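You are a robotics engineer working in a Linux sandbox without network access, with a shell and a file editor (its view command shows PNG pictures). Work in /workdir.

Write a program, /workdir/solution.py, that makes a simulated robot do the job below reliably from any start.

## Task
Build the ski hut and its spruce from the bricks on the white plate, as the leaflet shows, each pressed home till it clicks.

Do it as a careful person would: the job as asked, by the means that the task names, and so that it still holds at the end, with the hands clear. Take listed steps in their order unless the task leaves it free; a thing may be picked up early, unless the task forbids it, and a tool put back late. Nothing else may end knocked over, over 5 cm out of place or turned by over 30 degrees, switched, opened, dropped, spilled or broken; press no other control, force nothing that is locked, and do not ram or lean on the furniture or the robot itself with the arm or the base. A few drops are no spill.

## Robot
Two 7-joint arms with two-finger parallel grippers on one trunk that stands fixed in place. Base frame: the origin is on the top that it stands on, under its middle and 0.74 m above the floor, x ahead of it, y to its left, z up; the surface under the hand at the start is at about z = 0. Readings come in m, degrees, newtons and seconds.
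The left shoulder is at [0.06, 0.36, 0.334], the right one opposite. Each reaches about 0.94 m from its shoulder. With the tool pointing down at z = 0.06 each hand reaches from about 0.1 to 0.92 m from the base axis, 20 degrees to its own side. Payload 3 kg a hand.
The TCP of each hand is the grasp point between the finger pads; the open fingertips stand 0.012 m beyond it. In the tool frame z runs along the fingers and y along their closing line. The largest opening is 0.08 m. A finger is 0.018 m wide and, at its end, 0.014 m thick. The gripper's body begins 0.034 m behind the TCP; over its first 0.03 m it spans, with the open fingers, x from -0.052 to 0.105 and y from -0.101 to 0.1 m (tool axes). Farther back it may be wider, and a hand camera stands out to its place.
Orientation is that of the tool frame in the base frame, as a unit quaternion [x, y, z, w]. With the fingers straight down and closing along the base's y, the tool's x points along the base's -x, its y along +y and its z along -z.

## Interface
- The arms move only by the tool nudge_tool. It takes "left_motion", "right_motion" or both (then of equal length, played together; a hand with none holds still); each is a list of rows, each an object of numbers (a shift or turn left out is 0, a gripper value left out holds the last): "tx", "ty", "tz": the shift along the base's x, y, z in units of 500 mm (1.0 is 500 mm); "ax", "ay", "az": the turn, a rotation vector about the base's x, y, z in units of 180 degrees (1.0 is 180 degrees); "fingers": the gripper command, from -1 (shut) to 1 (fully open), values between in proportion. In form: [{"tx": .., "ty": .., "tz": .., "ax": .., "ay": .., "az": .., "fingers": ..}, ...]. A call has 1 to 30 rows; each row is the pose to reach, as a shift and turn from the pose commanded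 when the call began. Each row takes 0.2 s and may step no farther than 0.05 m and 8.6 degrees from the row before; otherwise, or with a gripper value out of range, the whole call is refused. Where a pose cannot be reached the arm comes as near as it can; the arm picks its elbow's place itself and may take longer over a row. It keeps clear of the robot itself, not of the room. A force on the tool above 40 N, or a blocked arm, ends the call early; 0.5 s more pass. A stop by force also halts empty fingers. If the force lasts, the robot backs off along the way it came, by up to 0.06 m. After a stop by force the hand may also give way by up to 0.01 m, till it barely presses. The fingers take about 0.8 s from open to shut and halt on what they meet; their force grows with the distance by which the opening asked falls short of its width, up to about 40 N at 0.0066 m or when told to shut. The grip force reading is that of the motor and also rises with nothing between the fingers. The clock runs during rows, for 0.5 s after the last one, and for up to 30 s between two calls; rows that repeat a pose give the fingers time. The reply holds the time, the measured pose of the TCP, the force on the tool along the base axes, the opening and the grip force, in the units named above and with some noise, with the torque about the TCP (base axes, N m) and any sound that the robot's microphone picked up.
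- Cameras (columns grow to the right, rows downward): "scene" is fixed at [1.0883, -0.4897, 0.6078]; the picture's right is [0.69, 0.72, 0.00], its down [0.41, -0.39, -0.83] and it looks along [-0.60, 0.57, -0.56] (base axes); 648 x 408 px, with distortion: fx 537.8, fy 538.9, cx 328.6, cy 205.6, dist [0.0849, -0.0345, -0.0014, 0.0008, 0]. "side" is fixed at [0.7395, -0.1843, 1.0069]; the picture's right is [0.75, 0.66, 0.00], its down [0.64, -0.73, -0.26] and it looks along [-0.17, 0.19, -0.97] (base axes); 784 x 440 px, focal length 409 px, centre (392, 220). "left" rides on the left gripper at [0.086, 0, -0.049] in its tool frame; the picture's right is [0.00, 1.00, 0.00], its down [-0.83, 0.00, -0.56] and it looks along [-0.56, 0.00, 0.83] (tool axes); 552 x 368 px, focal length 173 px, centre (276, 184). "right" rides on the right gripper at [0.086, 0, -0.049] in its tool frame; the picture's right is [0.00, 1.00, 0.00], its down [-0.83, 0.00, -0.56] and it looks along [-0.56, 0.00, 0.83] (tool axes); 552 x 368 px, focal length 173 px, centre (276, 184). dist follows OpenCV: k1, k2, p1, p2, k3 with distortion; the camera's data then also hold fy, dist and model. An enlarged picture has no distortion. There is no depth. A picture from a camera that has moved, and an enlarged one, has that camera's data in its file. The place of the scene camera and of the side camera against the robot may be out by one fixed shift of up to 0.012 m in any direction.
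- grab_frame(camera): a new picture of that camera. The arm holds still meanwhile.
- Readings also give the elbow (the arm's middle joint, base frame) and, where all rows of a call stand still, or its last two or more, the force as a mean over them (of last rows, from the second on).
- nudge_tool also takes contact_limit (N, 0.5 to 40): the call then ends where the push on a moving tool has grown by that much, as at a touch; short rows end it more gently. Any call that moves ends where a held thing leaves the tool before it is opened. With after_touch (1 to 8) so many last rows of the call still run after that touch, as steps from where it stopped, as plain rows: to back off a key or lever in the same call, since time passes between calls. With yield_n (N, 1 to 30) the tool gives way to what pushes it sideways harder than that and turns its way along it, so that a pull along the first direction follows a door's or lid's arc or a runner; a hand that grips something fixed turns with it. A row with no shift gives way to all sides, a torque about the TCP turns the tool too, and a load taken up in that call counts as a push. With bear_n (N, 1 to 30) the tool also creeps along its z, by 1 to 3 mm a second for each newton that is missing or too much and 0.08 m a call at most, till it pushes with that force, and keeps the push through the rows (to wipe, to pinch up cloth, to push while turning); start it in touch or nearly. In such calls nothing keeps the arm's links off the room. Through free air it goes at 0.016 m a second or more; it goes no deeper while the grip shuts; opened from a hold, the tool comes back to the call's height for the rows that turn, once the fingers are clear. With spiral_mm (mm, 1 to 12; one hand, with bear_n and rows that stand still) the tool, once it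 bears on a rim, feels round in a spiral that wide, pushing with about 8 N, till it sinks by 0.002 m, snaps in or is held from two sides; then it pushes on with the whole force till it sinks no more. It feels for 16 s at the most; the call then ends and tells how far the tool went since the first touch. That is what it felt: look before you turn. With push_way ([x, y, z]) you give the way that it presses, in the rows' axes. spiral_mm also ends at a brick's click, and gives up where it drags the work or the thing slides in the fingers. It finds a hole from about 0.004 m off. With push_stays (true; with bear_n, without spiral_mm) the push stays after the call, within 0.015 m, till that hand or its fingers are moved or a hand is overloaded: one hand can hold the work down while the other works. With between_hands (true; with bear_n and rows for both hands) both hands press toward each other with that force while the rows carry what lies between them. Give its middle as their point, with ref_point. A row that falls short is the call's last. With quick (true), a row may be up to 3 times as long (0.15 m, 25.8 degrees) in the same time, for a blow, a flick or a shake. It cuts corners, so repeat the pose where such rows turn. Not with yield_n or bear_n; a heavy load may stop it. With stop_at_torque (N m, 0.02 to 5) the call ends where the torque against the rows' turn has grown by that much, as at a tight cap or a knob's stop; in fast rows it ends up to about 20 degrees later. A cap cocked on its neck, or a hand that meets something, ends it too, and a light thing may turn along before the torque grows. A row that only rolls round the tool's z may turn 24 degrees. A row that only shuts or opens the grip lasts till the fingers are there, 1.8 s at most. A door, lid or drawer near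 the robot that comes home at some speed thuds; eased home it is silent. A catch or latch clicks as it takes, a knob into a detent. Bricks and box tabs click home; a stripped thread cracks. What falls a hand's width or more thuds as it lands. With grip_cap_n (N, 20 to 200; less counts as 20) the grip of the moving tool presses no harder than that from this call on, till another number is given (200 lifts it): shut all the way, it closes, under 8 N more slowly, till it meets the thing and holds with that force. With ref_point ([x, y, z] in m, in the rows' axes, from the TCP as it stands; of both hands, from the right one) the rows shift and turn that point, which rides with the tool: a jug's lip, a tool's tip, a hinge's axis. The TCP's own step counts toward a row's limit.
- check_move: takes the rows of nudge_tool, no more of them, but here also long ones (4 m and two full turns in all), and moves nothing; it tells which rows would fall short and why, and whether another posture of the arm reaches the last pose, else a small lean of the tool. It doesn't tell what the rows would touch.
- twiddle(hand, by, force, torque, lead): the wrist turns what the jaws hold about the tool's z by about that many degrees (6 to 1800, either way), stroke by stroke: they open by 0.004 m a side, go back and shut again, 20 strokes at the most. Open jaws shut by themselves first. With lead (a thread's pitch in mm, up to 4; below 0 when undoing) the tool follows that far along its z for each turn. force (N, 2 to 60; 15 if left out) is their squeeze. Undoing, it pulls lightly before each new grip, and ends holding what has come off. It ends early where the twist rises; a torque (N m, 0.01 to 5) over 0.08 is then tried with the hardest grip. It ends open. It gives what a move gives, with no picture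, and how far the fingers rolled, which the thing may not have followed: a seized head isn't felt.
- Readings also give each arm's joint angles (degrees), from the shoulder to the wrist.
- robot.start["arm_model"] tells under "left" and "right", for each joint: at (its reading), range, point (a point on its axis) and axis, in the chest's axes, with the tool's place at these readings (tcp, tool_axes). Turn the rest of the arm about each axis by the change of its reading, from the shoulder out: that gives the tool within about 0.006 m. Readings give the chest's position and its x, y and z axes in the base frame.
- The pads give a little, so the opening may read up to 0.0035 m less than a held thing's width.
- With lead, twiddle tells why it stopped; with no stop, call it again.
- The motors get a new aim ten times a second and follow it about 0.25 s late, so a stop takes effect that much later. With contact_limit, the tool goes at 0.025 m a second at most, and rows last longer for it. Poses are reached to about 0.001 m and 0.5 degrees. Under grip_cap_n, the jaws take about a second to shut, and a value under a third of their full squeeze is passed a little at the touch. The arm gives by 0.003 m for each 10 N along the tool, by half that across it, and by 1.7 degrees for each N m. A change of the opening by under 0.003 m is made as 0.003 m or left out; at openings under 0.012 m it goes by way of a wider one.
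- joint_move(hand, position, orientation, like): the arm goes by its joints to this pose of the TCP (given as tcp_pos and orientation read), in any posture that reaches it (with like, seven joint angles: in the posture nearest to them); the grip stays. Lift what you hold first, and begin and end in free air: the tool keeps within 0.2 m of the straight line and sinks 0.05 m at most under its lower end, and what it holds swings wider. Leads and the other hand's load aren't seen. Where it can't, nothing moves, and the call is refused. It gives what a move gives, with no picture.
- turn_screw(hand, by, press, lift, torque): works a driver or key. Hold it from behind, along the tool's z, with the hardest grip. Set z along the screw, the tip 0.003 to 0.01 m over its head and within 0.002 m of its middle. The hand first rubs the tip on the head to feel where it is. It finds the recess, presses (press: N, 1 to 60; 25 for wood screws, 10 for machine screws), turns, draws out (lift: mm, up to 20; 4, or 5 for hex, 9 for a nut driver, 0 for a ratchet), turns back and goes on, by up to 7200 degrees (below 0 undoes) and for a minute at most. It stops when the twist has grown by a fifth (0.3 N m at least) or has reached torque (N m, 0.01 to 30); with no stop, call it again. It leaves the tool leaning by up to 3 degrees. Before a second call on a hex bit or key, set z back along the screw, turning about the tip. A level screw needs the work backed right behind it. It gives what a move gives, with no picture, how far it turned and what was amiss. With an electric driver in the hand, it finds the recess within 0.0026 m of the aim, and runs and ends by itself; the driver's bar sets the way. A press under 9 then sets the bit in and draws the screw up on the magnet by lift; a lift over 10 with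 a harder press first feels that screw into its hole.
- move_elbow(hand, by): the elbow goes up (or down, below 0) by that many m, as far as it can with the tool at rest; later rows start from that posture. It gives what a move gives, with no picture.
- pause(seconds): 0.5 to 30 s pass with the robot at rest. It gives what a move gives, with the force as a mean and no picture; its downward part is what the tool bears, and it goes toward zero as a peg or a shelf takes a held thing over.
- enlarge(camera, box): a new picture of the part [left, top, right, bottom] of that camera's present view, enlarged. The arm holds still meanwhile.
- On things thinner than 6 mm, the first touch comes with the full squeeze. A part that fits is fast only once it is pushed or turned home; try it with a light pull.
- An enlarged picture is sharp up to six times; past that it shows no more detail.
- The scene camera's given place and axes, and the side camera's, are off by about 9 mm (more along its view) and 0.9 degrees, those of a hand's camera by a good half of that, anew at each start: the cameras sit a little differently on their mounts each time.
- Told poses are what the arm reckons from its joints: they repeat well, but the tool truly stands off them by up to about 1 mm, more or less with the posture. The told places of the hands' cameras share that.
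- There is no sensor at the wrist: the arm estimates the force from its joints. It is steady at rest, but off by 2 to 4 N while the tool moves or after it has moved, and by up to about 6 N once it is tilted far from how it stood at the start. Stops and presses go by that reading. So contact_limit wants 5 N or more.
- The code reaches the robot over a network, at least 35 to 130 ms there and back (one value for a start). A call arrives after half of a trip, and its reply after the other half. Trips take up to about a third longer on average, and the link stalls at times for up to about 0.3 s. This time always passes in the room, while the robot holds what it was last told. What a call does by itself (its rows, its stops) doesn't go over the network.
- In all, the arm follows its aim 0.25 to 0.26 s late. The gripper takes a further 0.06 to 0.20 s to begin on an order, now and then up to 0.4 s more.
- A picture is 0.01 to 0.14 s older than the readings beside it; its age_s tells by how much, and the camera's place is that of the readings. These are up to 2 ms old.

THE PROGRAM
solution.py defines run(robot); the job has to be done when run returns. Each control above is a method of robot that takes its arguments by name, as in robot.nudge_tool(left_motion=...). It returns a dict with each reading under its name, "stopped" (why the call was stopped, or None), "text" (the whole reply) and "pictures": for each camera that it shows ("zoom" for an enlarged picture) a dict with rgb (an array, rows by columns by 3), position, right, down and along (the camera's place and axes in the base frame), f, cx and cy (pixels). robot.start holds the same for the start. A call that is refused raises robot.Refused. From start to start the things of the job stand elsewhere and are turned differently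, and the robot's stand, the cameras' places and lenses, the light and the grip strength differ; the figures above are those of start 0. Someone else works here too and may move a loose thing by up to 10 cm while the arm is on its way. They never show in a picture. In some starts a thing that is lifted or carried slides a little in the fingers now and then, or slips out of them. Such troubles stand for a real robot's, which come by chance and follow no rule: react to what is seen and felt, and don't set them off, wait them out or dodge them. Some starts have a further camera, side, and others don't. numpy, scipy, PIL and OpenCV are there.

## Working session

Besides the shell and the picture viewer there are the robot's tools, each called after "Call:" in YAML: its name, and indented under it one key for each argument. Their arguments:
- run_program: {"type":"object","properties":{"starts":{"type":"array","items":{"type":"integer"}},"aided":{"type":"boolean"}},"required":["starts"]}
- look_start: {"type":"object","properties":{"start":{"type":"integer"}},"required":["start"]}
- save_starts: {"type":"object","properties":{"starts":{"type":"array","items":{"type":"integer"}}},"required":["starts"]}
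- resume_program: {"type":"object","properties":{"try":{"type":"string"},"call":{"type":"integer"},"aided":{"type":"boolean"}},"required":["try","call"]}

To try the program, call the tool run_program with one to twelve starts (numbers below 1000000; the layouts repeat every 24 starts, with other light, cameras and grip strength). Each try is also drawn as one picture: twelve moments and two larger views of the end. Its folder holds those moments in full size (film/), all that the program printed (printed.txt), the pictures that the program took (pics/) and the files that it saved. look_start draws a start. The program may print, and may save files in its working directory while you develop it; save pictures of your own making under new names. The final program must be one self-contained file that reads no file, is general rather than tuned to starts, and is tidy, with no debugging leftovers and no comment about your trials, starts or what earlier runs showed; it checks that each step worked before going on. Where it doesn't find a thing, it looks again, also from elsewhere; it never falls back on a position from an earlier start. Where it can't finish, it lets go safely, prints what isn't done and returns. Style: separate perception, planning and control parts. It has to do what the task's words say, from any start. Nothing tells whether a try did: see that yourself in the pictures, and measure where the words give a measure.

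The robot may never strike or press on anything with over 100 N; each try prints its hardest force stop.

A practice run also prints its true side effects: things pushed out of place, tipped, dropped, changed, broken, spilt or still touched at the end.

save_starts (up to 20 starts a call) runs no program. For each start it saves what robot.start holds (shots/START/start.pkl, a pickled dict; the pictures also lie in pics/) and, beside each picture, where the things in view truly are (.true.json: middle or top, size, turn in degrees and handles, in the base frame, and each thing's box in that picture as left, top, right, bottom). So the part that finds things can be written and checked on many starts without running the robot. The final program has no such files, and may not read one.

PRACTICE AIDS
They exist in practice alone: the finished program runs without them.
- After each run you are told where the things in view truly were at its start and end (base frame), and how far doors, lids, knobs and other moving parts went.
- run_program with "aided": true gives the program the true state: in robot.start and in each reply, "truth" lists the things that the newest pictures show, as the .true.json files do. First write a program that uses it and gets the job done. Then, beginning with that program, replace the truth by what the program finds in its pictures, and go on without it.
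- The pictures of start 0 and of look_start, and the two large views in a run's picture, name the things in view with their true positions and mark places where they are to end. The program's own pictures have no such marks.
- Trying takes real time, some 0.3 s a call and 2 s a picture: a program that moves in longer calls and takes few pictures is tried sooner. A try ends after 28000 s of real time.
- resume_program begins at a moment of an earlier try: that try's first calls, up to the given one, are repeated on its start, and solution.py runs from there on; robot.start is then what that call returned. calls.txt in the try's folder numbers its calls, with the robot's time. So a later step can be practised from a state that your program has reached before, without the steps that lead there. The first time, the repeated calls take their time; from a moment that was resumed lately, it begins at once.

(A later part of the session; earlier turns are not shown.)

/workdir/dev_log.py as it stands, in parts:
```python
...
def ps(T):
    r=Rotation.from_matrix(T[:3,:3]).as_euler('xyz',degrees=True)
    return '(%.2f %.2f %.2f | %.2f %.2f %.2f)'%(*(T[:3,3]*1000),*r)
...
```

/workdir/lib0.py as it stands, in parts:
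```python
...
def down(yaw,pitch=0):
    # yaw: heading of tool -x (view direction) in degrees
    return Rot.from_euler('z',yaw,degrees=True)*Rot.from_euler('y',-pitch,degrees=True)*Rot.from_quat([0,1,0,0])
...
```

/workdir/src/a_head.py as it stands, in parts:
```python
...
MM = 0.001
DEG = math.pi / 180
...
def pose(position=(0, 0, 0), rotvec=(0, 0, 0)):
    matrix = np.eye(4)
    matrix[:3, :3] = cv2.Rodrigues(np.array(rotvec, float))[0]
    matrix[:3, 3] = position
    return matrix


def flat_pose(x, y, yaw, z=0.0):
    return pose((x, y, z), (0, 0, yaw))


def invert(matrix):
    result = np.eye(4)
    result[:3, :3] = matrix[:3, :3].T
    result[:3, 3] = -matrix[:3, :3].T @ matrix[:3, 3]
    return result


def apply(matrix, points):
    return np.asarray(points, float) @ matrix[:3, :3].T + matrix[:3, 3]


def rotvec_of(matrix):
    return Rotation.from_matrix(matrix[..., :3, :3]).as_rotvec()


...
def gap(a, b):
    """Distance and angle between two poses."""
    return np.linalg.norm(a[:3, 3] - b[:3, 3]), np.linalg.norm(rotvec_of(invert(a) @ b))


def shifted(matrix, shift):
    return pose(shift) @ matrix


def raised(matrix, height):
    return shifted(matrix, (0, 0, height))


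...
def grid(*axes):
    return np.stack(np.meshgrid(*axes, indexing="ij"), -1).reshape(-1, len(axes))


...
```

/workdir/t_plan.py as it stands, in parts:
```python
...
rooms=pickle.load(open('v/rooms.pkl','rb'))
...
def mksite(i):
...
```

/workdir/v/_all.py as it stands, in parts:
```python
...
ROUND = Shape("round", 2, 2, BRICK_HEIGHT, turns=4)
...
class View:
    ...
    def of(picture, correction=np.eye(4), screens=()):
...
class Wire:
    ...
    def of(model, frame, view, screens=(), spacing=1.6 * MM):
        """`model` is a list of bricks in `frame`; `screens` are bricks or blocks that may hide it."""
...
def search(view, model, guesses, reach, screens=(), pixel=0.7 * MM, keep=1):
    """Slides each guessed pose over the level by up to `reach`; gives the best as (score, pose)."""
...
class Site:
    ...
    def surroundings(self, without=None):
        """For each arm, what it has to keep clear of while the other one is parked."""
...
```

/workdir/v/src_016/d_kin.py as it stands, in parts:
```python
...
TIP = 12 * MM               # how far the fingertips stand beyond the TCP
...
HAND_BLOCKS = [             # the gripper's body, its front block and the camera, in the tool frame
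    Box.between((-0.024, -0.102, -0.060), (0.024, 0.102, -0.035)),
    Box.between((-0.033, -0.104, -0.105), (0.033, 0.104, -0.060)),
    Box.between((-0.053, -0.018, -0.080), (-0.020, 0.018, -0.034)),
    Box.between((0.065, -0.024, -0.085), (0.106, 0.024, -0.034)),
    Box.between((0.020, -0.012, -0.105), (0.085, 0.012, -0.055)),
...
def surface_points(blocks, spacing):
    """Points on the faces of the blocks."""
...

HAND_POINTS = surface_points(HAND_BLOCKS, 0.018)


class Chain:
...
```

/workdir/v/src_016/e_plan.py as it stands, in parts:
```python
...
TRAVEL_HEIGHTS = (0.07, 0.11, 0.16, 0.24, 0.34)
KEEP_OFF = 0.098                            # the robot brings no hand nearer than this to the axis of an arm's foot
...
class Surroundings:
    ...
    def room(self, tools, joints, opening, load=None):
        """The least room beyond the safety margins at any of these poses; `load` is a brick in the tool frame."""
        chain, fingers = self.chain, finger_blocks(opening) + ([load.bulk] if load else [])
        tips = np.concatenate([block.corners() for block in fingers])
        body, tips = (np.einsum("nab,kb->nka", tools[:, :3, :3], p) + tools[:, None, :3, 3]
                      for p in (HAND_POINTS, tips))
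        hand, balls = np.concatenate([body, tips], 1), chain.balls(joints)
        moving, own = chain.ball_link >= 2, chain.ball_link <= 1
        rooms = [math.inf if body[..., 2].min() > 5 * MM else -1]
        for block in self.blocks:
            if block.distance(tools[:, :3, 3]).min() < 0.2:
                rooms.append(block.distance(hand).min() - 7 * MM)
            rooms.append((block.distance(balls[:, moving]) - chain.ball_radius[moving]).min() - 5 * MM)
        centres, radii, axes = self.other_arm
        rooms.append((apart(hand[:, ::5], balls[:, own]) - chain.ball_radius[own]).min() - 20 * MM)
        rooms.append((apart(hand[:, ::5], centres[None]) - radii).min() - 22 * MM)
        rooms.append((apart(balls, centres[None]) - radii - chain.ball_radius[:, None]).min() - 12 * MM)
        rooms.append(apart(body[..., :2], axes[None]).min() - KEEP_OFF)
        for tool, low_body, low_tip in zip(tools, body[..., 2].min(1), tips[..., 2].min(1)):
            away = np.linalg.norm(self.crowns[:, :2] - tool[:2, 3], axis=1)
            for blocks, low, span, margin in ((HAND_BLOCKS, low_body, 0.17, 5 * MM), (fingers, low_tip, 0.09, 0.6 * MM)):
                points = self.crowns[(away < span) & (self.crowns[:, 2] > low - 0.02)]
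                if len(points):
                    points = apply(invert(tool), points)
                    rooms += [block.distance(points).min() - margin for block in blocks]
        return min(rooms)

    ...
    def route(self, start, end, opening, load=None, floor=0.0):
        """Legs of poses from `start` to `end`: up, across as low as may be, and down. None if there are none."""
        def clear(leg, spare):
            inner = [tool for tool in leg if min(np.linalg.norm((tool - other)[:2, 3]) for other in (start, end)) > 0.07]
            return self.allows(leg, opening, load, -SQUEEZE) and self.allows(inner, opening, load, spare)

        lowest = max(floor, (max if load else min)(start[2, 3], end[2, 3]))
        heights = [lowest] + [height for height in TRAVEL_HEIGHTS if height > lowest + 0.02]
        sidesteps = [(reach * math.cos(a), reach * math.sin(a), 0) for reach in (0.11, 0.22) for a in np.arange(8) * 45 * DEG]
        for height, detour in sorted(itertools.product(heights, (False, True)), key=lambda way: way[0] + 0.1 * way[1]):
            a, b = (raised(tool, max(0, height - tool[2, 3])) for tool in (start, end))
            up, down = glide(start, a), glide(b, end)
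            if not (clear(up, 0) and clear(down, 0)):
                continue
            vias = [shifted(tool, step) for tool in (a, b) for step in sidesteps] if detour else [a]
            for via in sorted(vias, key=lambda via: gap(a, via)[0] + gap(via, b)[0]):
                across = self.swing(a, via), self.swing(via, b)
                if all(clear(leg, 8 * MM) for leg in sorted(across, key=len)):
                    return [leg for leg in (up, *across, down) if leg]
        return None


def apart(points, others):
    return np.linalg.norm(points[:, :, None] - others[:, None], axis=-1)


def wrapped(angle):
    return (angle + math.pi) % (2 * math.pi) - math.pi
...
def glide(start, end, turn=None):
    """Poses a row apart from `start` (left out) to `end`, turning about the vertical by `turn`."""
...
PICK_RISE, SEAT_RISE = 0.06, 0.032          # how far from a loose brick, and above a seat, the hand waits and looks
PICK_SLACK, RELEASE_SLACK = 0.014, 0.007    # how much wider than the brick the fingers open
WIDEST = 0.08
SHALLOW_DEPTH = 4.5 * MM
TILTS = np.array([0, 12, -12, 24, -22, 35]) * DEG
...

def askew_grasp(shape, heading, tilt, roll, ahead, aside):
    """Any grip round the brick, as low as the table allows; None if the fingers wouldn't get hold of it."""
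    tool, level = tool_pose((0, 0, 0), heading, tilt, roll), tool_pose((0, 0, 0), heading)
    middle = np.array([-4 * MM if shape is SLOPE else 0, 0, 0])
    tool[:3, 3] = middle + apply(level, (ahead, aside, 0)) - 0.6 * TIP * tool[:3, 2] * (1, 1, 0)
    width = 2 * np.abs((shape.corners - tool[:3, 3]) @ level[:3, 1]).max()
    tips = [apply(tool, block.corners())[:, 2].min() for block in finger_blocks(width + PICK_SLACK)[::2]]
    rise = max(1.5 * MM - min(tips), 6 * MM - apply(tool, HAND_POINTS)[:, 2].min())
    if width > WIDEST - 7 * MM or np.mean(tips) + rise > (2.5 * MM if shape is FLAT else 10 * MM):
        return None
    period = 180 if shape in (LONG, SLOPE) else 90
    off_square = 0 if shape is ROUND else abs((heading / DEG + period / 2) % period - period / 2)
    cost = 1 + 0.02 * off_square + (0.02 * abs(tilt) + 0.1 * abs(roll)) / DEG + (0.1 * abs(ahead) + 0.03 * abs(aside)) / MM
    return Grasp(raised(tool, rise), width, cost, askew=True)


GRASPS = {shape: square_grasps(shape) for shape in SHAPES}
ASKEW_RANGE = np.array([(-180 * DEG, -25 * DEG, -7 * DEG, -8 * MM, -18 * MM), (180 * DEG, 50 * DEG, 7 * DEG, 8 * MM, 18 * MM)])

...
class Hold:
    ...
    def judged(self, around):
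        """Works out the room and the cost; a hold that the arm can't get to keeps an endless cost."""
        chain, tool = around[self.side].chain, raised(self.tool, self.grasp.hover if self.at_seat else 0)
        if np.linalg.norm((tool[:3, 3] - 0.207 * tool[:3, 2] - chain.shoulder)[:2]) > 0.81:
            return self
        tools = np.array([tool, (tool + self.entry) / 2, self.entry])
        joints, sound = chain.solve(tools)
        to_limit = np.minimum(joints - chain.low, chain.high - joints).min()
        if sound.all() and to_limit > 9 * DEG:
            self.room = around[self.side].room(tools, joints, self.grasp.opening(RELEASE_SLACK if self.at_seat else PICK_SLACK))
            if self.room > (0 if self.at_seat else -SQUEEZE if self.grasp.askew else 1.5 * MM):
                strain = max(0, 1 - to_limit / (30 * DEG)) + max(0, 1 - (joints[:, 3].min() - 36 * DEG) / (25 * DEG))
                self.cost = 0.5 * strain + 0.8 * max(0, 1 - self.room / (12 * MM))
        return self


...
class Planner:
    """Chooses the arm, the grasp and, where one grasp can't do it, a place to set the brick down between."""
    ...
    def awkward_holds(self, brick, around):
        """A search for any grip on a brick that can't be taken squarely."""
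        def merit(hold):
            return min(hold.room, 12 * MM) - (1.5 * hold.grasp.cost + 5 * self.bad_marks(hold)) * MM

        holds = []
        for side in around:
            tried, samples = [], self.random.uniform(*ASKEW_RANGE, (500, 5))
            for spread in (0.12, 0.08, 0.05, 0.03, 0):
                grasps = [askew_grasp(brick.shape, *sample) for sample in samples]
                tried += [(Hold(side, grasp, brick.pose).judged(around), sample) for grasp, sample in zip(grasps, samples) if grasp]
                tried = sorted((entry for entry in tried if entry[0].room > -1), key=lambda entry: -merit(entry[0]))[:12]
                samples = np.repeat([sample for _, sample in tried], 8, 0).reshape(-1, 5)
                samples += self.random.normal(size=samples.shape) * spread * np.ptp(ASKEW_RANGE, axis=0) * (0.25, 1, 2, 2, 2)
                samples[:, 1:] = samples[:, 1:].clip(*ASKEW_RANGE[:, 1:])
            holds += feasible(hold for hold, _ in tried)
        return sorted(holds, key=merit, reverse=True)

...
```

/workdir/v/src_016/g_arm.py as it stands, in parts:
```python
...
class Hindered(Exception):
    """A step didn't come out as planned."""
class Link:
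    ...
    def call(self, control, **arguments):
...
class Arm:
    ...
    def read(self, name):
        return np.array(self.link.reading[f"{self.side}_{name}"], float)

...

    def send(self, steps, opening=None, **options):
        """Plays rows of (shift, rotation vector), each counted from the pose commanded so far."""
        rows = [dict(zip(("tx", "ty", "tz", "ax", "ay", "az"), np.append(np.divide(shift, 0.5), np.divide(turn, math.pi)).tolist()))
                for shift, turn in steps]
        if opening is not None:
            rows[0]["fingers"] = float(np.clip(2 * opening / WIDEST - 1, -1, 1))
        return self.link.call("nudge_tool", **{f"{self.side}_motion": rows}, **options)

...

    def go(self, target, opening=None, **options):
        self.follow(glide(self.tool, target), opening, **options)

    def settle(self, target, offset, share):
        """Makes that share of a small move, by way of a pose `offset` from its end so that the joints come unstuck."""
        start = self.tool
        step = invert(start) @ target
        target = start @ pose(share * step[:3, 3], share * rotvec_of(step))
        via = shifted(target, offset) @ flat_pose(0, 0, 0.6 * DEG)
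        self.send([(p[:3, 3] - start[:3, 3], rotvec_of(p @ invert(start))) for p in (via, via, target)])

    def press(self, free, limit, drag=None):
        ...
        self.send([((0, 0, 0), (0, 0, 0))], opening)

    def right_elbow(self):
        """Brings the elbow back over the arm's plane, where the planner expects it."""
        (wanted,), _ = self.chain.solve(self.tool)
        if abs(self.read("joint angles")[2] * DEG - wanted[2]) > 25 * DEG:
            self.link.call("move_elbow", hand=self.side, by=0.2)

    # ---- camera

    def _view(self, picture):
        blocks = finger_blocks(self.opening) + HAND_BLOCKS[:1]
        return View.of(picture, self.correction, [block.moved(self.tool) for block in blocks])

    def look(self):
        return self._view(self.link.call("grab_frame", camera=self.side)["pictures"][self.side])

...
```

```bash
cd /workdir && cat dv.py dev.py resume.py nt.sh t_plan.py t_truth.py; ls runs shots | head -100
```

```text
from dev import *
import geo,tr,glob,time,pickle,json
from mont import mont
from PIL import Image
def over(view,fits,scale=2):
    im=cv2.resize(view.rgb,None,fx=scale,fy=scale,interpolation=cv2.INTER_CUBIC)
    for f in fits:
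        px,_=f.wire.draw(f.pose,view)
        for (u,v),s in zip(px,f.support):
            cv2.circle(im,(int(((u+.5)*scale-.5)*8),int(((v+.5)*scale-.5)*8)),8,(0,255,255) if s>0.5 else (255,0,255),-1,cv2.LINE_AA,3)
    return im
def ps(T): 
    r=Rotation.from_matrix(T[:3,:3]).as_euler('xyz',degrees=True)
    return '(%.2f %.2f %.2f | %.2f %.2f %.2f)'%(*(T[:3,3]*1000),*r)
def lastrun(): return sorted(glob.glob('/workdir/runs/*'))[-1]
SH={s.name:s for s in (BASE,)+SHAPES}
def unm(m): return [Box(p,c) if n=='box' else Brick(SH[n],c,p) for n,c,p in m]
class Log:
    def __init__(s,run):
        if not run.startswith(('runs','/')): run=sorted(glob.glob(f'/workdir/runs/{run}*'))[0]
        s.d=pickle.load(open(run+'/log.pkl','rb'));s.views=s.d['views'];s.fits=s.d['fits'];s.site=s.d.get('site')
    def view(s,k):
        e=s.views[k];v=View(cv2.imdecode(e['jpg'],1),e['camera'],e['focal'],e['centre'],[b.moved(e['tool']) for b in finger_blocks(e['opening'])+HAND_BLOCKS[:1]]);v.index=k;return v
    def overlay(s,k,scale=1.5):
        v=s.view(k);fs=[]
        for f in s.fits:
            if f['view']==k and f['pose'] is not None:
                w=Wire.of(unm(f['model']),f['pose'],v,unm(f.get('screens',[])));fs.append(Fit(f['pose'],w,support_of(v,w,f['pose'])))
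        return over(v,fs,scale)
def drawbox(im,v,b,c=(255,0,255),s=1,o=(0,0)):
    P=b.corners()
    for a in range(8):
        for k in (1,2,4):
            if not a&k:
                L=np.linspace(P[a],P[a|k],20);L=L[(L-v.eye)@v.camera[:3,2]>0.02]
                if len(L)>1: cv2.polylines(im,[np.rint((v.project(L)+.5-o)*s-.5).clip(-5000,5000).astype(np.int32)],False,c,1,cv2.LINE_AA)
import glob,os
_src=''.join(open(f).read() for f in sorted(glob.glob('/workdir/src/*.py')))
open('/workdir/v/_all.py','w').write(_src)
exec(compile(_src,'/workdir/v/_all.py','exec'))
np.set_printoptions(precision=4,suppress=True,linewidth=170)
import sys,glob,pickle,base64,os
run=sorted(glob.glob(f'/workdir/runs/{sys.argv[1]}*'))[0]
st=pickle.load(open(run+'/log.pkl','rb'))['states'][int(sys.argv[2])]
os.system('sh /workdir/build.sh')
s=open('/workdir/solution.py').read().replace('STATE=None','STATE=%r'%base64.b64encode(pickle.dumps(st)))
open('/workdir/solution.py','w').write(s)
print(os.path.basename(run),'call',st['call'],'built',len(st['built']))
# brief notes: sh nt.sh RUN
grep -v "travel\|held\|locate\|identify\|sound" $(ls -d /workdir/runs/$1* | head -1)/notes.txt | cut -c1-160 | awk '/ press /{if(p!=""){last=$0;next} p=1; print; next} {if(last!=""){print last; last=""} p=""; print}'
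from dv import *
import sys
rooms=pickle.load(open('v/rooms.pkl','rb'))
def parse(name):
    col=name.split()[0]
    sh=BASE if 'base' in name else LONG if 'four' in name else SLOPE if 'slop' in name else ROUND if 'round' in name else FLAT if 'plate' in name else SQUARE
    return sh,col
def mksite(i):
    s=tr.start(i);site=Site({h:Chain(s['arm_model'][h],chest_pose(s)) for h in ('left','right')})
    for t in tr.truth(i):
        sh,col=parse(t['name']);P=flat_pose(*t['centre'][:2],t['yaw']*DEG)
        if sh is BASE: site.plate=P
        else: site.loose.append(Brick(sh,col,P));site.ground.append(P[:2,3])
    foot,bins=rooms[i]
    if i not in (6,20): foot=flat_pose(0.523,0.236,0);bins=[(flat_pose(1.01,0.34,0,0.0575),np.array([0.113,0.077,0.0575]))]
    site.furniture=leaflet_blocks(foot)+[Box(p,h) for p,h in bins]
    site.ground+=[c.shoulder[:2] for c in site.chains.values()]+list(apply(foot,[(-.2,0,0),(.2,0,0)])[:,:2])
    return site
def sim(i):
    site=mksite(i);pl=Planner(site);out=[];t0=time.time();site.working='right'
    tb=[pl.trouble_with(p) for p in BASE.alike(site.plate)];site.plate=BASE.alike(site.plate)[int(np.argmin(tb))]
    for n,seats in STEPS.items():
        todo=list(seats)
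        while todo:
            if not any(b.like(s) for b in site.loose for s in todo):
                sp=site.free_spots();site.loose.append(Brick(todo[0].shape,todo[0].colour,flat_pose(*sp[len(sp)//2],0)))
            T=pl.next_transfer(todo)
            if T is None:
                out.append(f'[{n}:NONE {[len(pl.seat_holds(s,site)) for s in todo]} {[(int(b.pose[0,3]*1e3),int(b.pose[1,3]*1e3),round(yaw_of(b.pose)/DEG)) for b in site.loose if b.like(todo[0])]}]');site.built+=todo
                for s in todo: site.loose.remove(next(b for b in site.loose if b.like(s))) if any(b.like(s) for b in site.loose) else 0
                break
            h=T.take.side;g=T.take.grasp;site.working=h
            tilt=round(math.degrees(math.acos(min(1,-g.tool[2,2]))))
            out.append(f"{n if T.seat else 'r'}{h[0].upper()}{tilt or ''}{'s' if g.hover else ''}{'k(%d)'%(T.take.room*1e3) if g.askew else ''}{'w' if g.width>.05 and not g.askew else ''}")
            if T.seat: site.loose.remove(T.brick);site.built.append(T.seat);todo.remove(T.seat)
            else: T.brick.pose=T.put.frame
    print(i,np.round(tb).astype(int),' '.join(out),round(time.time()-t0),flush=True)
if __name__=='__main__':
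    for a in sys.argv[1:]: sim(int(a))
# end state of a run relative to the plate, and outside moves
from dv import *
import sys
def check(run):
    L=Log(run);T=L.d['truth']
    last=T[-1][2]
    pl=[t for t in last if 'base plate' in t[0]]
    if not pl: print('no plate');return
    P=flat_pose(*pl[0][1][:2],pl[0][2]*DEG)
    for n,c,y,t in last:
        l=apply(invert(P),c)
        if abs(l[0])<0.08 and abs(l[1])<0.065: print('  ',n,np.round(l[:2]/PITCH,2),round(c[2]*1000),round((y-pl[0][2])%360),t)
check(sys.argv[1])
runs:
003_start18
004_start18
005_start18
006_start18
007_start18
008_start13
008_start20
009_start15
009_start5
010_start18
011_start18
012_start18
013_start18
014_start18
015_start18
016_start0
016_start1
016_start2
016_start3
016_start4
016_start5
017_start3
018_start3
019_start3

shots:
0
1
10
11
12
13
14
15
16
17
18
19
2
20
21
22
23
3
4
5
6
7
8
9
```

View /workdir/start0/pics/000_scene.png

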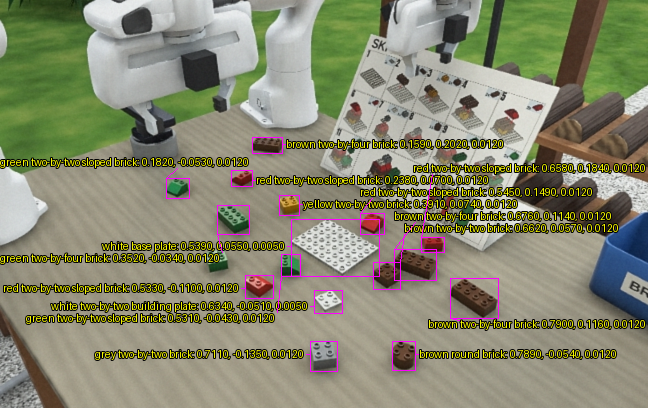

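```bash
cd /workdir && ls runs/016_start5 && cat runs/016_start5/printed.txt | head -30 && sh nt.sh 016_start5 | tail -90
```

```text
calls.txt
film
film.png
log.pkl
notes.txt
pics
printed.txt
solution.py
Setback: the left arm was stopped: stopped in row 5 (left hand): the held thing left the tool; the commanded pose is now the measured one.
Setback: no way is found to bring the red slope to its place.
Setback: no way is found to bring the red slope to its place.
Setback: no way is found to bring the red slope to its place.
GIVEN UP the red slope can't be brought home
Not built in: red slope, white flat 2x2, grey 2x2, brown round, green 2x4, green slope, green slope, green 2x2.
real 876 s, cpu 104 s, 271 views
 173.6 v58 press [ 0.  0. -4.] [ 1.1 -0.3 -1.8] [-0.1 -0.1 -0. ] [0.4 2.9 5.4]
 175.5 v58 press [-2.   0.6 -8. ] [ 0.8 -0.4 -4.4] [-0.1  0.1  0.1] [ 0.8  2.6 10.1]
 176.5 v58 !! nudge_tool None ['heard: click']
 176.5 v58 press [ -2.8   1.  -10. ] [ 0.3 -0.5 -4.8] [-0.2 -0.   0.2] [ 2.5  0.7 12.5]
 178.5 v59 STATE 3 call 153
 178.5 v59 PLAN brown 2x4 [ 0.656 -0.219] right seat 4 grasp (-0.00 0.00 19.60 | 180.00 0.00 180.00)   room 276 3 cpu 0.6
 191.5 v61 fingers 0 0.0307 44.3 (656.10 -219.00 19.20 | -179.74 -0.00 -125.23)
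 195.8 v62     off seat (-0.19 0.95 31.44 | 0.33 -0.63 0.25)
 198.4 v63     off seat (1.93 -1.98 9.67 | 0.05 0.14 -0.33)
 200.1 v64     off seat (-0.47 0.07 5.75 | 0.18 0.41 0.04)
 201.9 v65     off seat (0.09 0.26 6.60 | 0.09 0.04 0.15)
 203.4 v65 press [ 0.   0.  -4.5] [ 0.2  0.3 -3. ] [ 0.1  0.1 -0.1] [-0.4 -1.   5.9]
 208.2 v65 press [ -1.7  -3.2 -14.5] [ 0.3  0.7 -4.1] [0.2 0.  0. ] [-1.   0.3 23.7]
 209.2 v65 !! nudge_tool None ['heard: click']
 209.2 v65 press [ -2.   -3.9 -16.5] [ 0.4  0.6 -6.8] [ 0.3 -0.2  0. ] [ 0.9  5.1 20.8]
 210.0 v65 BIAS
 210.0 v66     off seat (0.24 0.02 0.07 | -0.02 -0.19 0.10)
 212.0 v66 fingers 0.0377 0.0377 0.1 (423.10 73.90 44.80 | -179.59 0.07 -87.81)
 212.8 v67 STATE 4 call 184
 212.8 v67 PLAN brown 2x4 [ 0.804 -0.01 ] right seat 3 grasp (0.00 2.93 22.22 | -180.00 -24.00 -90.00)   room 63 7 cpu 0.3
 222.9 v69 fingers 0 0.0626 43.9 (801.10 -9.20 22.80 | -179.56 -24.14 -29.73)
 227.5 v70     off seat (-0.32 1.46 36.11 | 0.18 0.73 0.40)
 230.2 v71     off seat (1.70 2.05 9.01 | -0.13 -0.12 0.21)
 231.9 v72     off seat (0.76 -0.28 6.98 | -0.19 0.39 -0.07)
 233.7 v73     off seat (-0.35 -0.20 5.97 | -0.27 -0.07 -0.07)
 235.2 v73 press [ 0.   0.  -3.9] [ 0.2  0.1 -2.7] [ 0.1 -0.1 -0.1] [-0.5 -0.3  3.7]
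 240.4 v73 press [ -1.4  -1.4 -13.9] [ 0.3  0.2 -3.3] [ 0.2 -0.2  0.2] [ 1.5 -1.1 24.8]
 241.4 v73 !! nudge_tool None ['heard: click']
 241.4 v73 press [ -1.7  -1.6 -15.9] [ 0.2  0.4 -5.9] [-0.1  0.2  0.1] [ 2.4  0.1 22.6]
 242.2 v73 BIAS
 242.2 v74     off seat (0.03 0.10 -0.24 | -0.02 0.09 -0.03)
 243.7 v74 fingers 0.0696 0.0696 0.0 (389.20 72.60 48.60 | -179.63 -23.91 1.56)
 244.4 v75 STATE 5 call 215
 244.4 v75 PLAN red slope [ 0.475 -0.044] right seat 6 grasp (-6.00 -0.00 19.60 | 180.00 0.00 -0.00)   room 28 3 cpu 0.4
 252.7 v77 fingers 0 0.0307 43.7 (469.20 -41.30 20.00 | -179.98 -0.11 -24.71)
 257.0 v78     off seat (0.13 -0.14 31.83 | -0.12 -0.44 -0.46)
 259.6 v79     off seat (1.22 1.73 8.41 | 0.08 0.17 -0.01)
 261.3 v80     off seat (0.09 0.09 6.92 | -0.11 -0.58 -0.02)
 262.8 v80 press [ 0.   0.  -4.8] [ 0.2  0.3 -3.8] [ 0.1  0.  -0. ] [-0.5 -2.   4.7]
 265.7 v80 press [ -1.1  -1.4 -10.8] [ 0.4  0.6 -6.2] [ 0.1 -0.3  0.1] [-0.1  0.4 10.7]
 266.8 v80 !! nudge_tool None ['heard: click']
 266.8 v80 press [ -1.5  -2.  -12.8] [ 0.2 -0.1 -7.1] [ 0.1 -0.1 -0. ] [-1.6 -1.  13.2]
 267.6 v80 BIAS
 267.6 v81     off seat (-0.24 -0.02 -0.17 | -0.05 -0.54 -0.14)
 269.0 v81 fingers 0.0377 0.0377 0.0 (416.30 88.20 64.50 | -180.00 0.11 2.86)
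 269.8 v82 STATE 6 call 243
 269.8 v82 PLAN red slope [0.298 0.049] right seat 5 grasp (-6.00 -0.00 19.60 | 180.00 0.00 -0.00)   room 11 3 cpu 0.2
 280.7 v84 fingers 0 0.0307 44.4 (302.60 53.70 19.10 | 179.80 -0.16 -129.84)
 284.9 v85     off seat (-0.10 -1.21 40.35 | -0.01 0.42 0.23)
 287.4 v86     off seat (2.25 -2.15 9.23 | 0.12 -0.34 -0.22)
 289.2 v87     off seat (0.13 0.21 6.37 | 0.01 0.08 0.46)
 290.7 v87 press [ 0.   0.  -4.3] [ 0.2  0.2 -2.7] [-0.1 -0.   0. ] [-2.1 -0.7  5. ]
 293.6 v87 press [ -1.   -1.3 -10.3] [ 0.4  0.4 -5.4] [ 0.2 -0.2 -0. ] [ 0.3  0.1 11.9]
 294.6 v87 !! nudge_tool None ['heard: click']
 294.6 v87 press [ -1.4  -1.7 -12.3] [ 0.5  0.4 -6.1] [0. 0. 0.] [ 1.3  0.5 12.1]
 295.3 v87 BIAS
 295.3 v88     off seat (0.21 -0.02 0.19 | 0.11 0.10 0.17)
 296.9 v88 fingers 0.0377 0.0377 0.1 (397.10 87.30 63.80 | 180.00 -0.11 -176.91)
 297.6 v89 STATE 7 call 270
 297.6 v89 PLAN red slope [ 0.413 -0.023] right seat 7 grasp (-6.00 0.00 26.70 | 180.00 0.00 180.00) hover  room 17 0 cpu 0.2
 308.1 v91 fingers 0 0.0302 43.5 (415.40 -28.00 27.10 | -179.97 0.16 -69.64)
 312.5 v92     off seat (-0.17 -0.22 39.11 | -0.31 1.01 -0.27)
 315.0 v93     off seat (-2.69 2.07 12.91 | 0.35 0.38 0.11)
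 316.8 v94     off seat (-0.01 -0.29 9.86 | -0.46 -0.49 -0.23)
 318.9 v94 fingers 0.0372 0.0372 0.0 (399.60 56.80 82.10 | -179.51 1.48 2.64)
 319.6 v95 rests (0.09 -0.21 3.94 | 0.20 -2.61 -0.37)
 322.1 v95 fingers 0 0.0 31.2 (401.30 57.80 97.10 | -180.00 0.11 2.75)
 323.8 v95 press [ 0.  0. -4.] [ 0.3  0.1 -2. ] [0. 0. 0.] [-2.3 -1.8  4.8]
 331.6 v95 press [  0.1  -1.9 -20. ] [ 0.3  0.9 -5. ] [ 0.  -0.1  0.1] [-9.1 -5.5 34.6]
 332.8 v95 !! nudge_tool stopped in row 2 (right hand): the force on the tool passed its limit at 40 N (the readings are from after the stop); the commanded pos
 334.1 v96 rests (-1.52 -0.17 0.14 | -0.51 0.78 0.18)
 336.6 v96 fingers 0 0.0 33.6 (400.80 55.90 94.60 | -179.89 -0.12 2.98)
 338.3 v96 press [ 0.  0. -4.] [ 0.7  0.7 -1.5] [0. 0. 0.] [-3.4  0.2  5.8]
 350.5 v96 press [ -4.3  -6.  -18. ] [-2.   0.3 -2.1] [ 0.  -0.2 -0.2] [-4.2  1.3 33.2]
 351.6 v96 !! nudge_tool None ['heard: click']
 351.6 v96 press [ -4.4  -6.4 -20. ] [-1.9  0.3 -2.2] [ 0.1  0.3 -0.2] [-4.8 -0.9 39.1]
 353.6 v97 STATE 8 call 321
 353.6 v97 PLAN red slope [0.551 0.167] left relay to [0.57 0.12] grasp (-2.37 -1.30 14.42 | 179.04 1.22 -114.72)  askew room 13 22 cpu 5.3
 374.1 v99 fingers 0 0.0311 43.9 (548.70 166.40 14.30 | 178.86 1.22 -118.26)
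 381.0 v100 fingers 0.0449 0.0449 0.0 (567.70 119.20 14.40 | 178.86 1.22 -118.16)
 382.0 v101 STATE 9 call 340
 382.0 v101 PLAN red slope [0.571 0.126] left seat 8 grasp (-6.00 0.00 26.70 | 180.00 0.00 180.00) hover  room 13 0 cpu 0.1
 392.7 v103 fingers 0 0.0302 43.9 (566.30 128.30 26.20 | -179.78 0.06 151.18)
 465.7 v159 STATE 10 call 427
 465.7 v159 HINDERED no way is found to bring the red slope to its place
 538.1 v214 STATE 11 call 500
 538.1 v214 HINDERED no way is found to bring the red slope to its place
 611.4 v270 STATE 12 call 577
 611.4 v270 HINDERED no way is found to bring the red slope to its place
 611.4 v270 HINDERED the red slope can't be brought home
```

```bash
cd /workdir && cat exp_a.py | head -60; python - <<'E'
import pickle,collections,re,glob
for f in glob.glob('runs/01[789]*/*.pkl')+['v/chk.pkl']:
    try: d=pickle.load(open(f,'rb'))
    except Exception as e: print(f,e);continue
    print(f,type(d),len(d))
d=pickle.load(open('v/chk.pkl','rb'))
c=collections.Counter()
for e in d:
    t=[x for x in (e if isinstance(e,(tuple,list)) else e.values()) if isinstance(x,str) and len(x)>12]
    if t: c[re.sub(r'[\d.]+','N',re.sub(r'row [\d, ]+','row N',t[0]))[:400]]+=1
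for k,v in c.most_common(12): print(v,k)
E
cat runs/019_start3/printed.txt | cut -c1-600 | head -20
```

```text
def run(robot):
    crew=Crew(robot);crew.get_ready();CUR['link']=crew.link
    site=crew.site;site.plate=flat_pose(0.61,0.04,0);rng=np.random.default_rng(1);out=[]
    for side,sg in (('right',1),('left',-1)):
        arm=crew.use(side);around=site.surroundings()[side];ch=arm.chain
        crew.travel(arm,tool_pose((0.35,0,0.25),sg*60*DEG))
        for name,c,n in (('other',(0.06,0.36*sg),130),('own',(0.06,-0.36*sg),70),('mast',(-0.02,0),100)):
            k=0
            for _ in range(20000):
                a=rng.uniform(-2,2);r=rng.uniform(0.07,0.27)
                T=tool_pose((c[0]+r*math.cos(a),c[1]+r*math.sin(a),rng.choice([0.02,0.02,0.08,0.14])),rng.uniform(-math.pi,math.pi),rng.choice([0,rng.uniform(-22,45)])*DEG)
                q,ok=ch.solve(T)
                if not ok[0]: continue
                room=around.room(T[None],q,0.046)
                if not -0.006<room<0.03: continue
                start=arm.tool;up=raised(T,0.25-T[2,3]);path=around.swing(start,up)
                P=path[::-4][::-1]+[T]
                rows=[dict(zip(("tx","ty","tz","ax","ay","az"),np.append((p[:3,3]-start[:3,3])/0.5,rotvec_of(p@invert(start))/math.pi).tolist()),fingers=0.15) for p in P]
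                try: t=robot.check_move(**{side+'_motion':rows})['text']
                except robot.Refused as e: t='REFUSED '+str(e)
                out.append((side,name,T,q[0],room,len(P),t));k+=1
                if k>=n: break
    pickle.dump(out,open('chk.pkl','wb'));print(len(out),time.time()-T0)
runs/019_start3/chk.pkl <class 'list'> 589
v/chk.pkl <class 'list'> 589
335 every row is in reach
36 right hand would fall short: row N(row N: the arm would meet the robot's body; short by N m and N degrees; another posture of the arm reaches the last pose)
35 right hand would fall short: row N(row N: the arm would meet the other arm; short by N m and N degrees; another posture of the arm reaches the last pose)
34 left hand would fall short: row N(row N: the arm would meet the robot's body; short by N m and N degrees; another posture of the arm reaches the last pose)
29 left hand would fall short: row N(row N: the arm would meet the other arm; short by N m and N degrees; another posture of the arm reaches the last pose)
16 right hand would fall short: row N(row N: the arm would meet the other arm; short by N m and N degrees; no clear posture reaches the last pose from here; it does with the tool turned by [N, N, N] degrees about the base axes)
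13 left hand would fall short: row N(row N: the arm would meet the other arm; short by N m and N degrees; no clear posture reaches the last pose from here; it does with the tool turned by [-N, N, N] degrees about the base axes)
13 left hand would fall short: row N(row N: the arm would meet the robot's body; short by N m and N degrees; no clear posture reaches the last pose from here; it does with the tool turned by [-N, N, N] degrees about the base axes)
11 right hand would fall short: row N(row N: joint N, N at its end (N is at the shoulder); short by N m and N degrees; another posture of the arm reaches the last pose)
8 left hand would fall short: row N(row N: joint N, N at its end (N is at the shoulder); short by N m and N degrees; another posture of the arm reaches the last pose)
7 left hand would fall short: row N(row N: the arm would meet the other arm; short by N m and N degrees; no clear posture reaches the last pose from here; it does with the tool turned by [-N, -N, N] degrees about the base axes)
6 right hand would fall short: row N(row N: the arm would meet the robot's body; short by N m and N degrees; no clear posture reaches the last pose from here; it does with the tool turned by [-N, N, -N] degrees about the base axes)
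589 275.8523154258728
```

```bash
cd /workdir && python - <<'E'
import re
def sub(f,a,b,n=1):
    s=open(f).read();assert a in s,(f,a);open(f,'w').write(s.replace(a,b,n))

# ---------------- arm
f='src/g_arm.py';s=open(f).read()
i,j=s.index('    def send(self'),s.index('    def go(self')
s=s[:i]+'''    def _motion(self, steps, opening=None):
        rows = [dict(zip(("tx", "ty", "tz", "ax", "ay", "az"), np.append(np.divide(shift, 0.5), np.divide(turn, math.pi)).tolist()))
                for shift, turn in steps]
        if opening is not None:
            rows[0]["fingers"] = float(np.clip(2 * opening / WIDEST - 1, -1, 1))
        return {f"{self.side}_motion": rows}

    def _steps(self, poses):
        start = self.tool
        return [(p[:3, 3] - start[:3, 3], rotvec_of(p @ invert(start))) for p in poses]

    def send(self, steps, opening=None, **options):
        """Plays rows of (shift, rotation vector), each counted from the pose commanded so far."""
        return self.link.call("nudge_tool", **self._motion(steps, opening), **options)

    def within_reach(self, poses, opening):
        """The first poses, up to a little before any that the robot says it would fall short of."""
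        text = self.link.call("check_move", **self._motion(self._steps(poses), opening))["text"]
        short = re.search(r"fall short: row (\\d+)", text)
        return poses[:max(0, int(short[1]) - 3)] if short else poses

    def follow(self, poses, opening=None, **options):
        """Moves through the poses; raises Hindered if the arm is stopped or can't get there."""
        elbow_up = False
        while poses:
            poses = glide(self.tool, poses[0])[:-1] + poses
            part = self.within_reach(poses[:self.MOST_ROWS], opening)
            if not part:
                if elbow_up:
                    raise Hindered(f"the {self.side} arm can't go on along its way")
                self.raise_elbow()
                elbow_up = True
                continue
            reply = self.send(self._steps(part), opening, **options)
            if reply["stopped"]:
                raise Hindered(f"the {self.side} arm was stopped: {reply['stopped']}")
            distance, angle = gap(self.tool, part[-1])
            if distance > 6 * MM or angle > 3 * DEG:
                raise Hindered(f"the {self.side} arm fell short by {distance / MM:.0f} mm")
            poses, elbow_up = poses[len(part):], False

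'''+s[j:]
s=s.replace('''        start = self.tool
        step = invert(start) @ target
        target = start @ pose(share * step[:3, 3], share * rotvec_of(step))
        via = shifted(target, offset) @ flat_pose(0, 0, 0.6 * DEG)
        self.send([(p[:3, 3] - start[:3, 3], rotvec_of(p @ invert(start))) for p in (via, via, target)])
''','''        step = invert(self.tool) @ target
        target = self.tool @ pose(share * step[:3, 3], share * rotvec_of(step))
        via = shifted(target, offset) @ flat_pose(0, 0, 0.6 * DEG)
        self.send(self._steps([*glide(self.tool, via), via, target]))
''')
s=re.sub(r'            say\("press".*\n','',s)
i,j=s.index('    def right_elbow'),s.index('    # ---- camera')
s=s[:i]+'''    def raise_elbow(self):
        """Brings the elbow back over the arm's plane, where the planner expects it."""
        if abs(self.read("joint angles")[2]) > 8:
            self.link.call("move_elbow", hand=self.side, by=0.2)

'''+s[j:]
open(f,'w').write(s)

# ---------------- planner
f='src/e_plan.py'
sub(f,'''        rooms.append(apart(body[..., :2], axes[None]).min() - KEEP_OFF)
''','''        off_axes = apart(body[..., :2], axes[None]).min() - KEEP_OFF
        rooms.append(max(off_axes, off_axes / 2))
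''')
sub(f,'''        lowest = max(floor, (max if load else min)(start[2, 3], end[2, 3]))
        heights = [lowest] + [height for height in TRAVEL_HEIGHTS if height > lowest + 0.02]
''','''        def dislike(way):
            height, detour = way
            return height + 0.1 * detour + (height < floor)

        lowest = (max if load else min)(start[2, 3], end[2, 3])
        heights = {lowest, max(lowest, floor), *(height for height in TRAVEL_HEIGHTS if height > lowest + 0.02)}
''')
sub(f,'key=lambda way: way[0] + 0.1 * way[1])','key=dislike)')
sub(f,'''up, across as low as may be, and down. None if there are none."""''','''up, across (above `floor` if it can be) and down; or None."""''')
sub(f,'PICK_SLACK, RELEASE_SLACK = 0.014, 0.007 ','PICK_SLACK, RELEASE_SLACK = 0.014, 0.005 ')
sub(f,'SHALLOW_DEPTH = 4.5 * MM','SHALLOW_DEPTH = 8.5 * MM                    # how far the fingers reach down a brick that has neighbours at its seat')
sub(f,'''        return None
    period = 180''','''        return None
    pads = apply(raised(tool, rise), PAD_POINTS)
    pads = pads[pads[:, 2] < shape.height - 1.5 * MM] @ level[:3, 0]
    cos, sin = np.abs(level[:2, 0])
    facing = 0 if shape is ROUND else shape.half @ (cos, -sin) * np.sign(cos - sin)
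    if not len(pads) or max(pads.min(), -pads.max()) > facing - 4 * MM:
        return None
    period = 180''')
sub(f,'''def askew_grasp(shape, heading, tilt, roll, ahead, aside):
    """Any grip round the brick, as low as the table allows; None if the fingers wouldn't get hold of it."""''','''def askew_grasp(shape, heading, tilt, roll, ahead, aside):
    """Any grip round the brick, as low as the table allows; None unless the pads would meet two walls where these face each other."""''')
sub(f,'''ASKEW_RANGE = np.array([(-180 * DEG, -25 * DEG, -7 * DEG, -8 * MM, -18 * MM), (180 * DEG, 50 * DEG, 7 * DEG, 8 * MM, 18 * MM)])''',
'''ASKEW_RANGE = np.array([(-180 * DEG, -25 * DEG, -7 * DEG, -18 * MM, -18 * MM), (180 * DEG, 52 * DEG, 7 * DEG, 18 * MM, 18 * MM)])''')
sub(f,'if sound.all() and to_limit > 9 * DEG:','if sound.all() and (to_limit > 9 * DEG or self.grasp.askew):')
sub(f,'''            tried, samples = [], self.random.uniform(*ASKEW_RANGE, (500, 5))
            for spread in (0.12, 0.08, 0.05, 0.03, 0):
''','''            tried, samples = [], self.random.uniform(*ASKEW_RANGE, (900, 5))
            for spread in 0.14 * 0.82 ** np.arange(12):
''')
sub(f,'''                samples = np.repeat([sample for _, sample in tried], 8, 0).reshape(-1, 5)
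''','''                if spread < 0.07 and any(hold.room > 5 * MM for hold, _ in tried):
                    break
                samples = np.repeat([sample for _, sample in tried], 8, 0).reshape(-1, 5)
''')
sub('src/d_kin.py','''HAND_POINTS = surface_points(HAND_BLOCKS, 0.018)
''','''HAND_POINTS = surface_points(HAND_BLOCKS, 0.018)
PAD_POINTS = grid(np.linspace(-0.009, 0.009, 7), [0], np.linspace(-0.008, TIP, 8))      # midway between the pads
''')
E
cat > t_hard2.py <<'E'
from t_plan import *
for i,xy in ((15,(0.179,0.314)),(20,(0.055,-0.236))):
    if str(i) not in sys.argv: continue
    site=mksite(i);pl=Planner(site);site.working='right'
    b=min(site.loose,key=lambda b:np.linalg.norm(b.pose[:2,3]-xy))
    for seed in range(3):
        t=time.time();H=pl.awkward_holds(b,site.surroundings(without=b))
        print(i,b,[(h.side,round(h.room*1e3,1),ps(h.grasp.tool)) for h in H[:2]],round(time.time()-t),flush=True)
E
(python t_hard2.py 15 & python t_hard2.py 20; wait)
```

```text
20 brown 2x4 [('left', np.float64(9.2), '(-14.97 14.79 20.45 | 178.77 25.00 135.65)'), ('left', np.float64(6.6), '(-14.24 15.57 17.35 | -178.91 23.41 141.23)')] 4
20 brown 2x4 [('left', np.float64(7.3), '(-15.33 14.14 16.98 | -179.33 23.31 138.13)'), ('left', np.float64(4.4), '(-15.37 14.57 20.29 | 179.20 25.00 142.82)')] 3
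15 green slope [('right', np.float64(0.5), '(3.78 -19.94 20.38 | -172.78 17.16 -87.48)'), ('right', np.float64(0.3), '(4.16 -19.70 20.36 | -172.80 16.43 -86.51)')] 9
20 brown 2x4 [('left', np.float64(-0.4), '(2.80 16.59 22.22 | -174.31 24.96 78.49)'), ('left', np.float64(-0.4), '(2.02 16.76 22.57 | -173.45 24.95 79.33)')] 6
15 green slope [('right', np.float64(-0.2), '(6.37 -19.02 20.40 | -172.86 14.06 -84.81)'), ('right', np.float64(-0.2), '(5.63 -18.77 20.48 | -172.82 15.77 -86.06)')] 8
15 green slope [('right', np.float64(0.0), '(1.68 -20.33 20.28 | -172.74 18.62 -89.13)'), ('right', np.float64(-0.2), '(3.48 -19.67 20.07 | -173.07 15.84 -86.64)')] 9
```

```bash
cd /workdir && sed -n 45,110p src/g_arm.py && grep -n "facing\|off_axes\|dislike" src/e_plan.py
```

```text
    @property
    def opening(self):
        return float(self.read("opening"))

    # ---- motion

    def _motion(self, steps, opening=None):
        rows = [dict(zip(("tx", "ty", "tz", "ax", "ay", "az"), np.append(np.divide(shift, 0.5), np.divide(turn, math.pi)).tolist()))
                for shift, turn in steps]
        if opening is not None:
            rows[0]["fingers"] = float(np.clip(2 * opening / WIDEST - 1, -1, 1))
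        return {f"{self.side}_motion": rows}

    def _steps(self, poses):
        start = self.tool
        return [(p[:3, 3] - start[:3, 3], rotvec_of(p @ invert(start))) for p in poses]

    def send(self, steps, opening=None, **options):
        """Plays rows of (shift, rotation vector), each counted from the pose commanded so far."""
        return self.link.call("nudge_tool", **self._motion(steps, opening), **options)

    def within_reach(self, poses, opening):
        """The first poses, up to a little before any that the robot says it would fall short of."""
        text = self.link.call("check_move", **self._motion(self._steps(poses), opening))["text"]
        short = re.search(r"fall short: row (\d+)", text)
        return poses[:max(0, int(short[1]) - 3)] if short else poses

    def follow(self, poses, opening=None, **options):
        """Moves through the poses; raises Hindered if the arm is stopped or can't get there."""
        elbow_up = False
        while poses:
            poses = glide(self.tool, poses[0])[:-1] + poses
            part = self.within_reach(poses[:self.MOST_ROWS], opening)
            if not part:
                if elbow_up:
                    raise Hindered(f"the {self.side} arm can't go on along its way")
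                self.raise_elbow()
                elbow_up = True
                continue
            reply = self.send(self._steps(part), opening, **options)
            if reply["stopped"]:
                raise Hindered(f"the {self.side} arm was stopped: {reply['stopped']}")
            distance, angle = gap(self.tool, part[-1])
            if distance > 6 * MM or angle > 3 * DEG:
                raise Hindered(f"the {self.side} arm fell short by {distance / MM:.0f} mm")
            poses, elbow_up = poses[len(part):], False

    def go(self, target, opening=None, **options):
        self.follow(glide(self.tool, target), opening, **options)

    def settle(self, target, offset, share):
        """Makes that share of a small move, by way of a pose `offset` from its end so that the joints come unstuck."""
        step = invert(self.tool) @ target
        target = self.tool @ pose(share * step[:3, 3], share * rotvec_of(step))
        via = shifted(target, offset) @ flat_pose(0, 0, 0.6 * DEG)
        self.send(self._steps([*glide(self.tool, via), via, target]))

    def press(self, free, limit, drag=None):
        """Pushes straight down, `free` of the way through air, till a click is heard or the force reaches `limit`.

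        Once in touch, the tool wriggles aside and round by `drag` (x, y, angle). The push is taken off at the end.
        """
        start, idle, clicks = self.tool, self.read("wrist_force")[2], self.link.clicks
        course, ordered, step = start, np.zeros((2, 3)), free + 2 * MM

48:        off_axes = apart(body[..., :2], axes[None]).min() - KEEP_OFF
49:        rooms.append(max(off_axes, off_axes / 2))
79:        def dislike(way):
86:        for height, detour in sorted(itertools.product(heights, (False, True)), key=dislike):
187:    facing = 0 if shape is ROUND else shape.half @ (cos, -sin) * np.sign(cos - sin)
188:    if not len(pads) or max(pads.min(), -pads.max()) > facing - 4 * MM:
```

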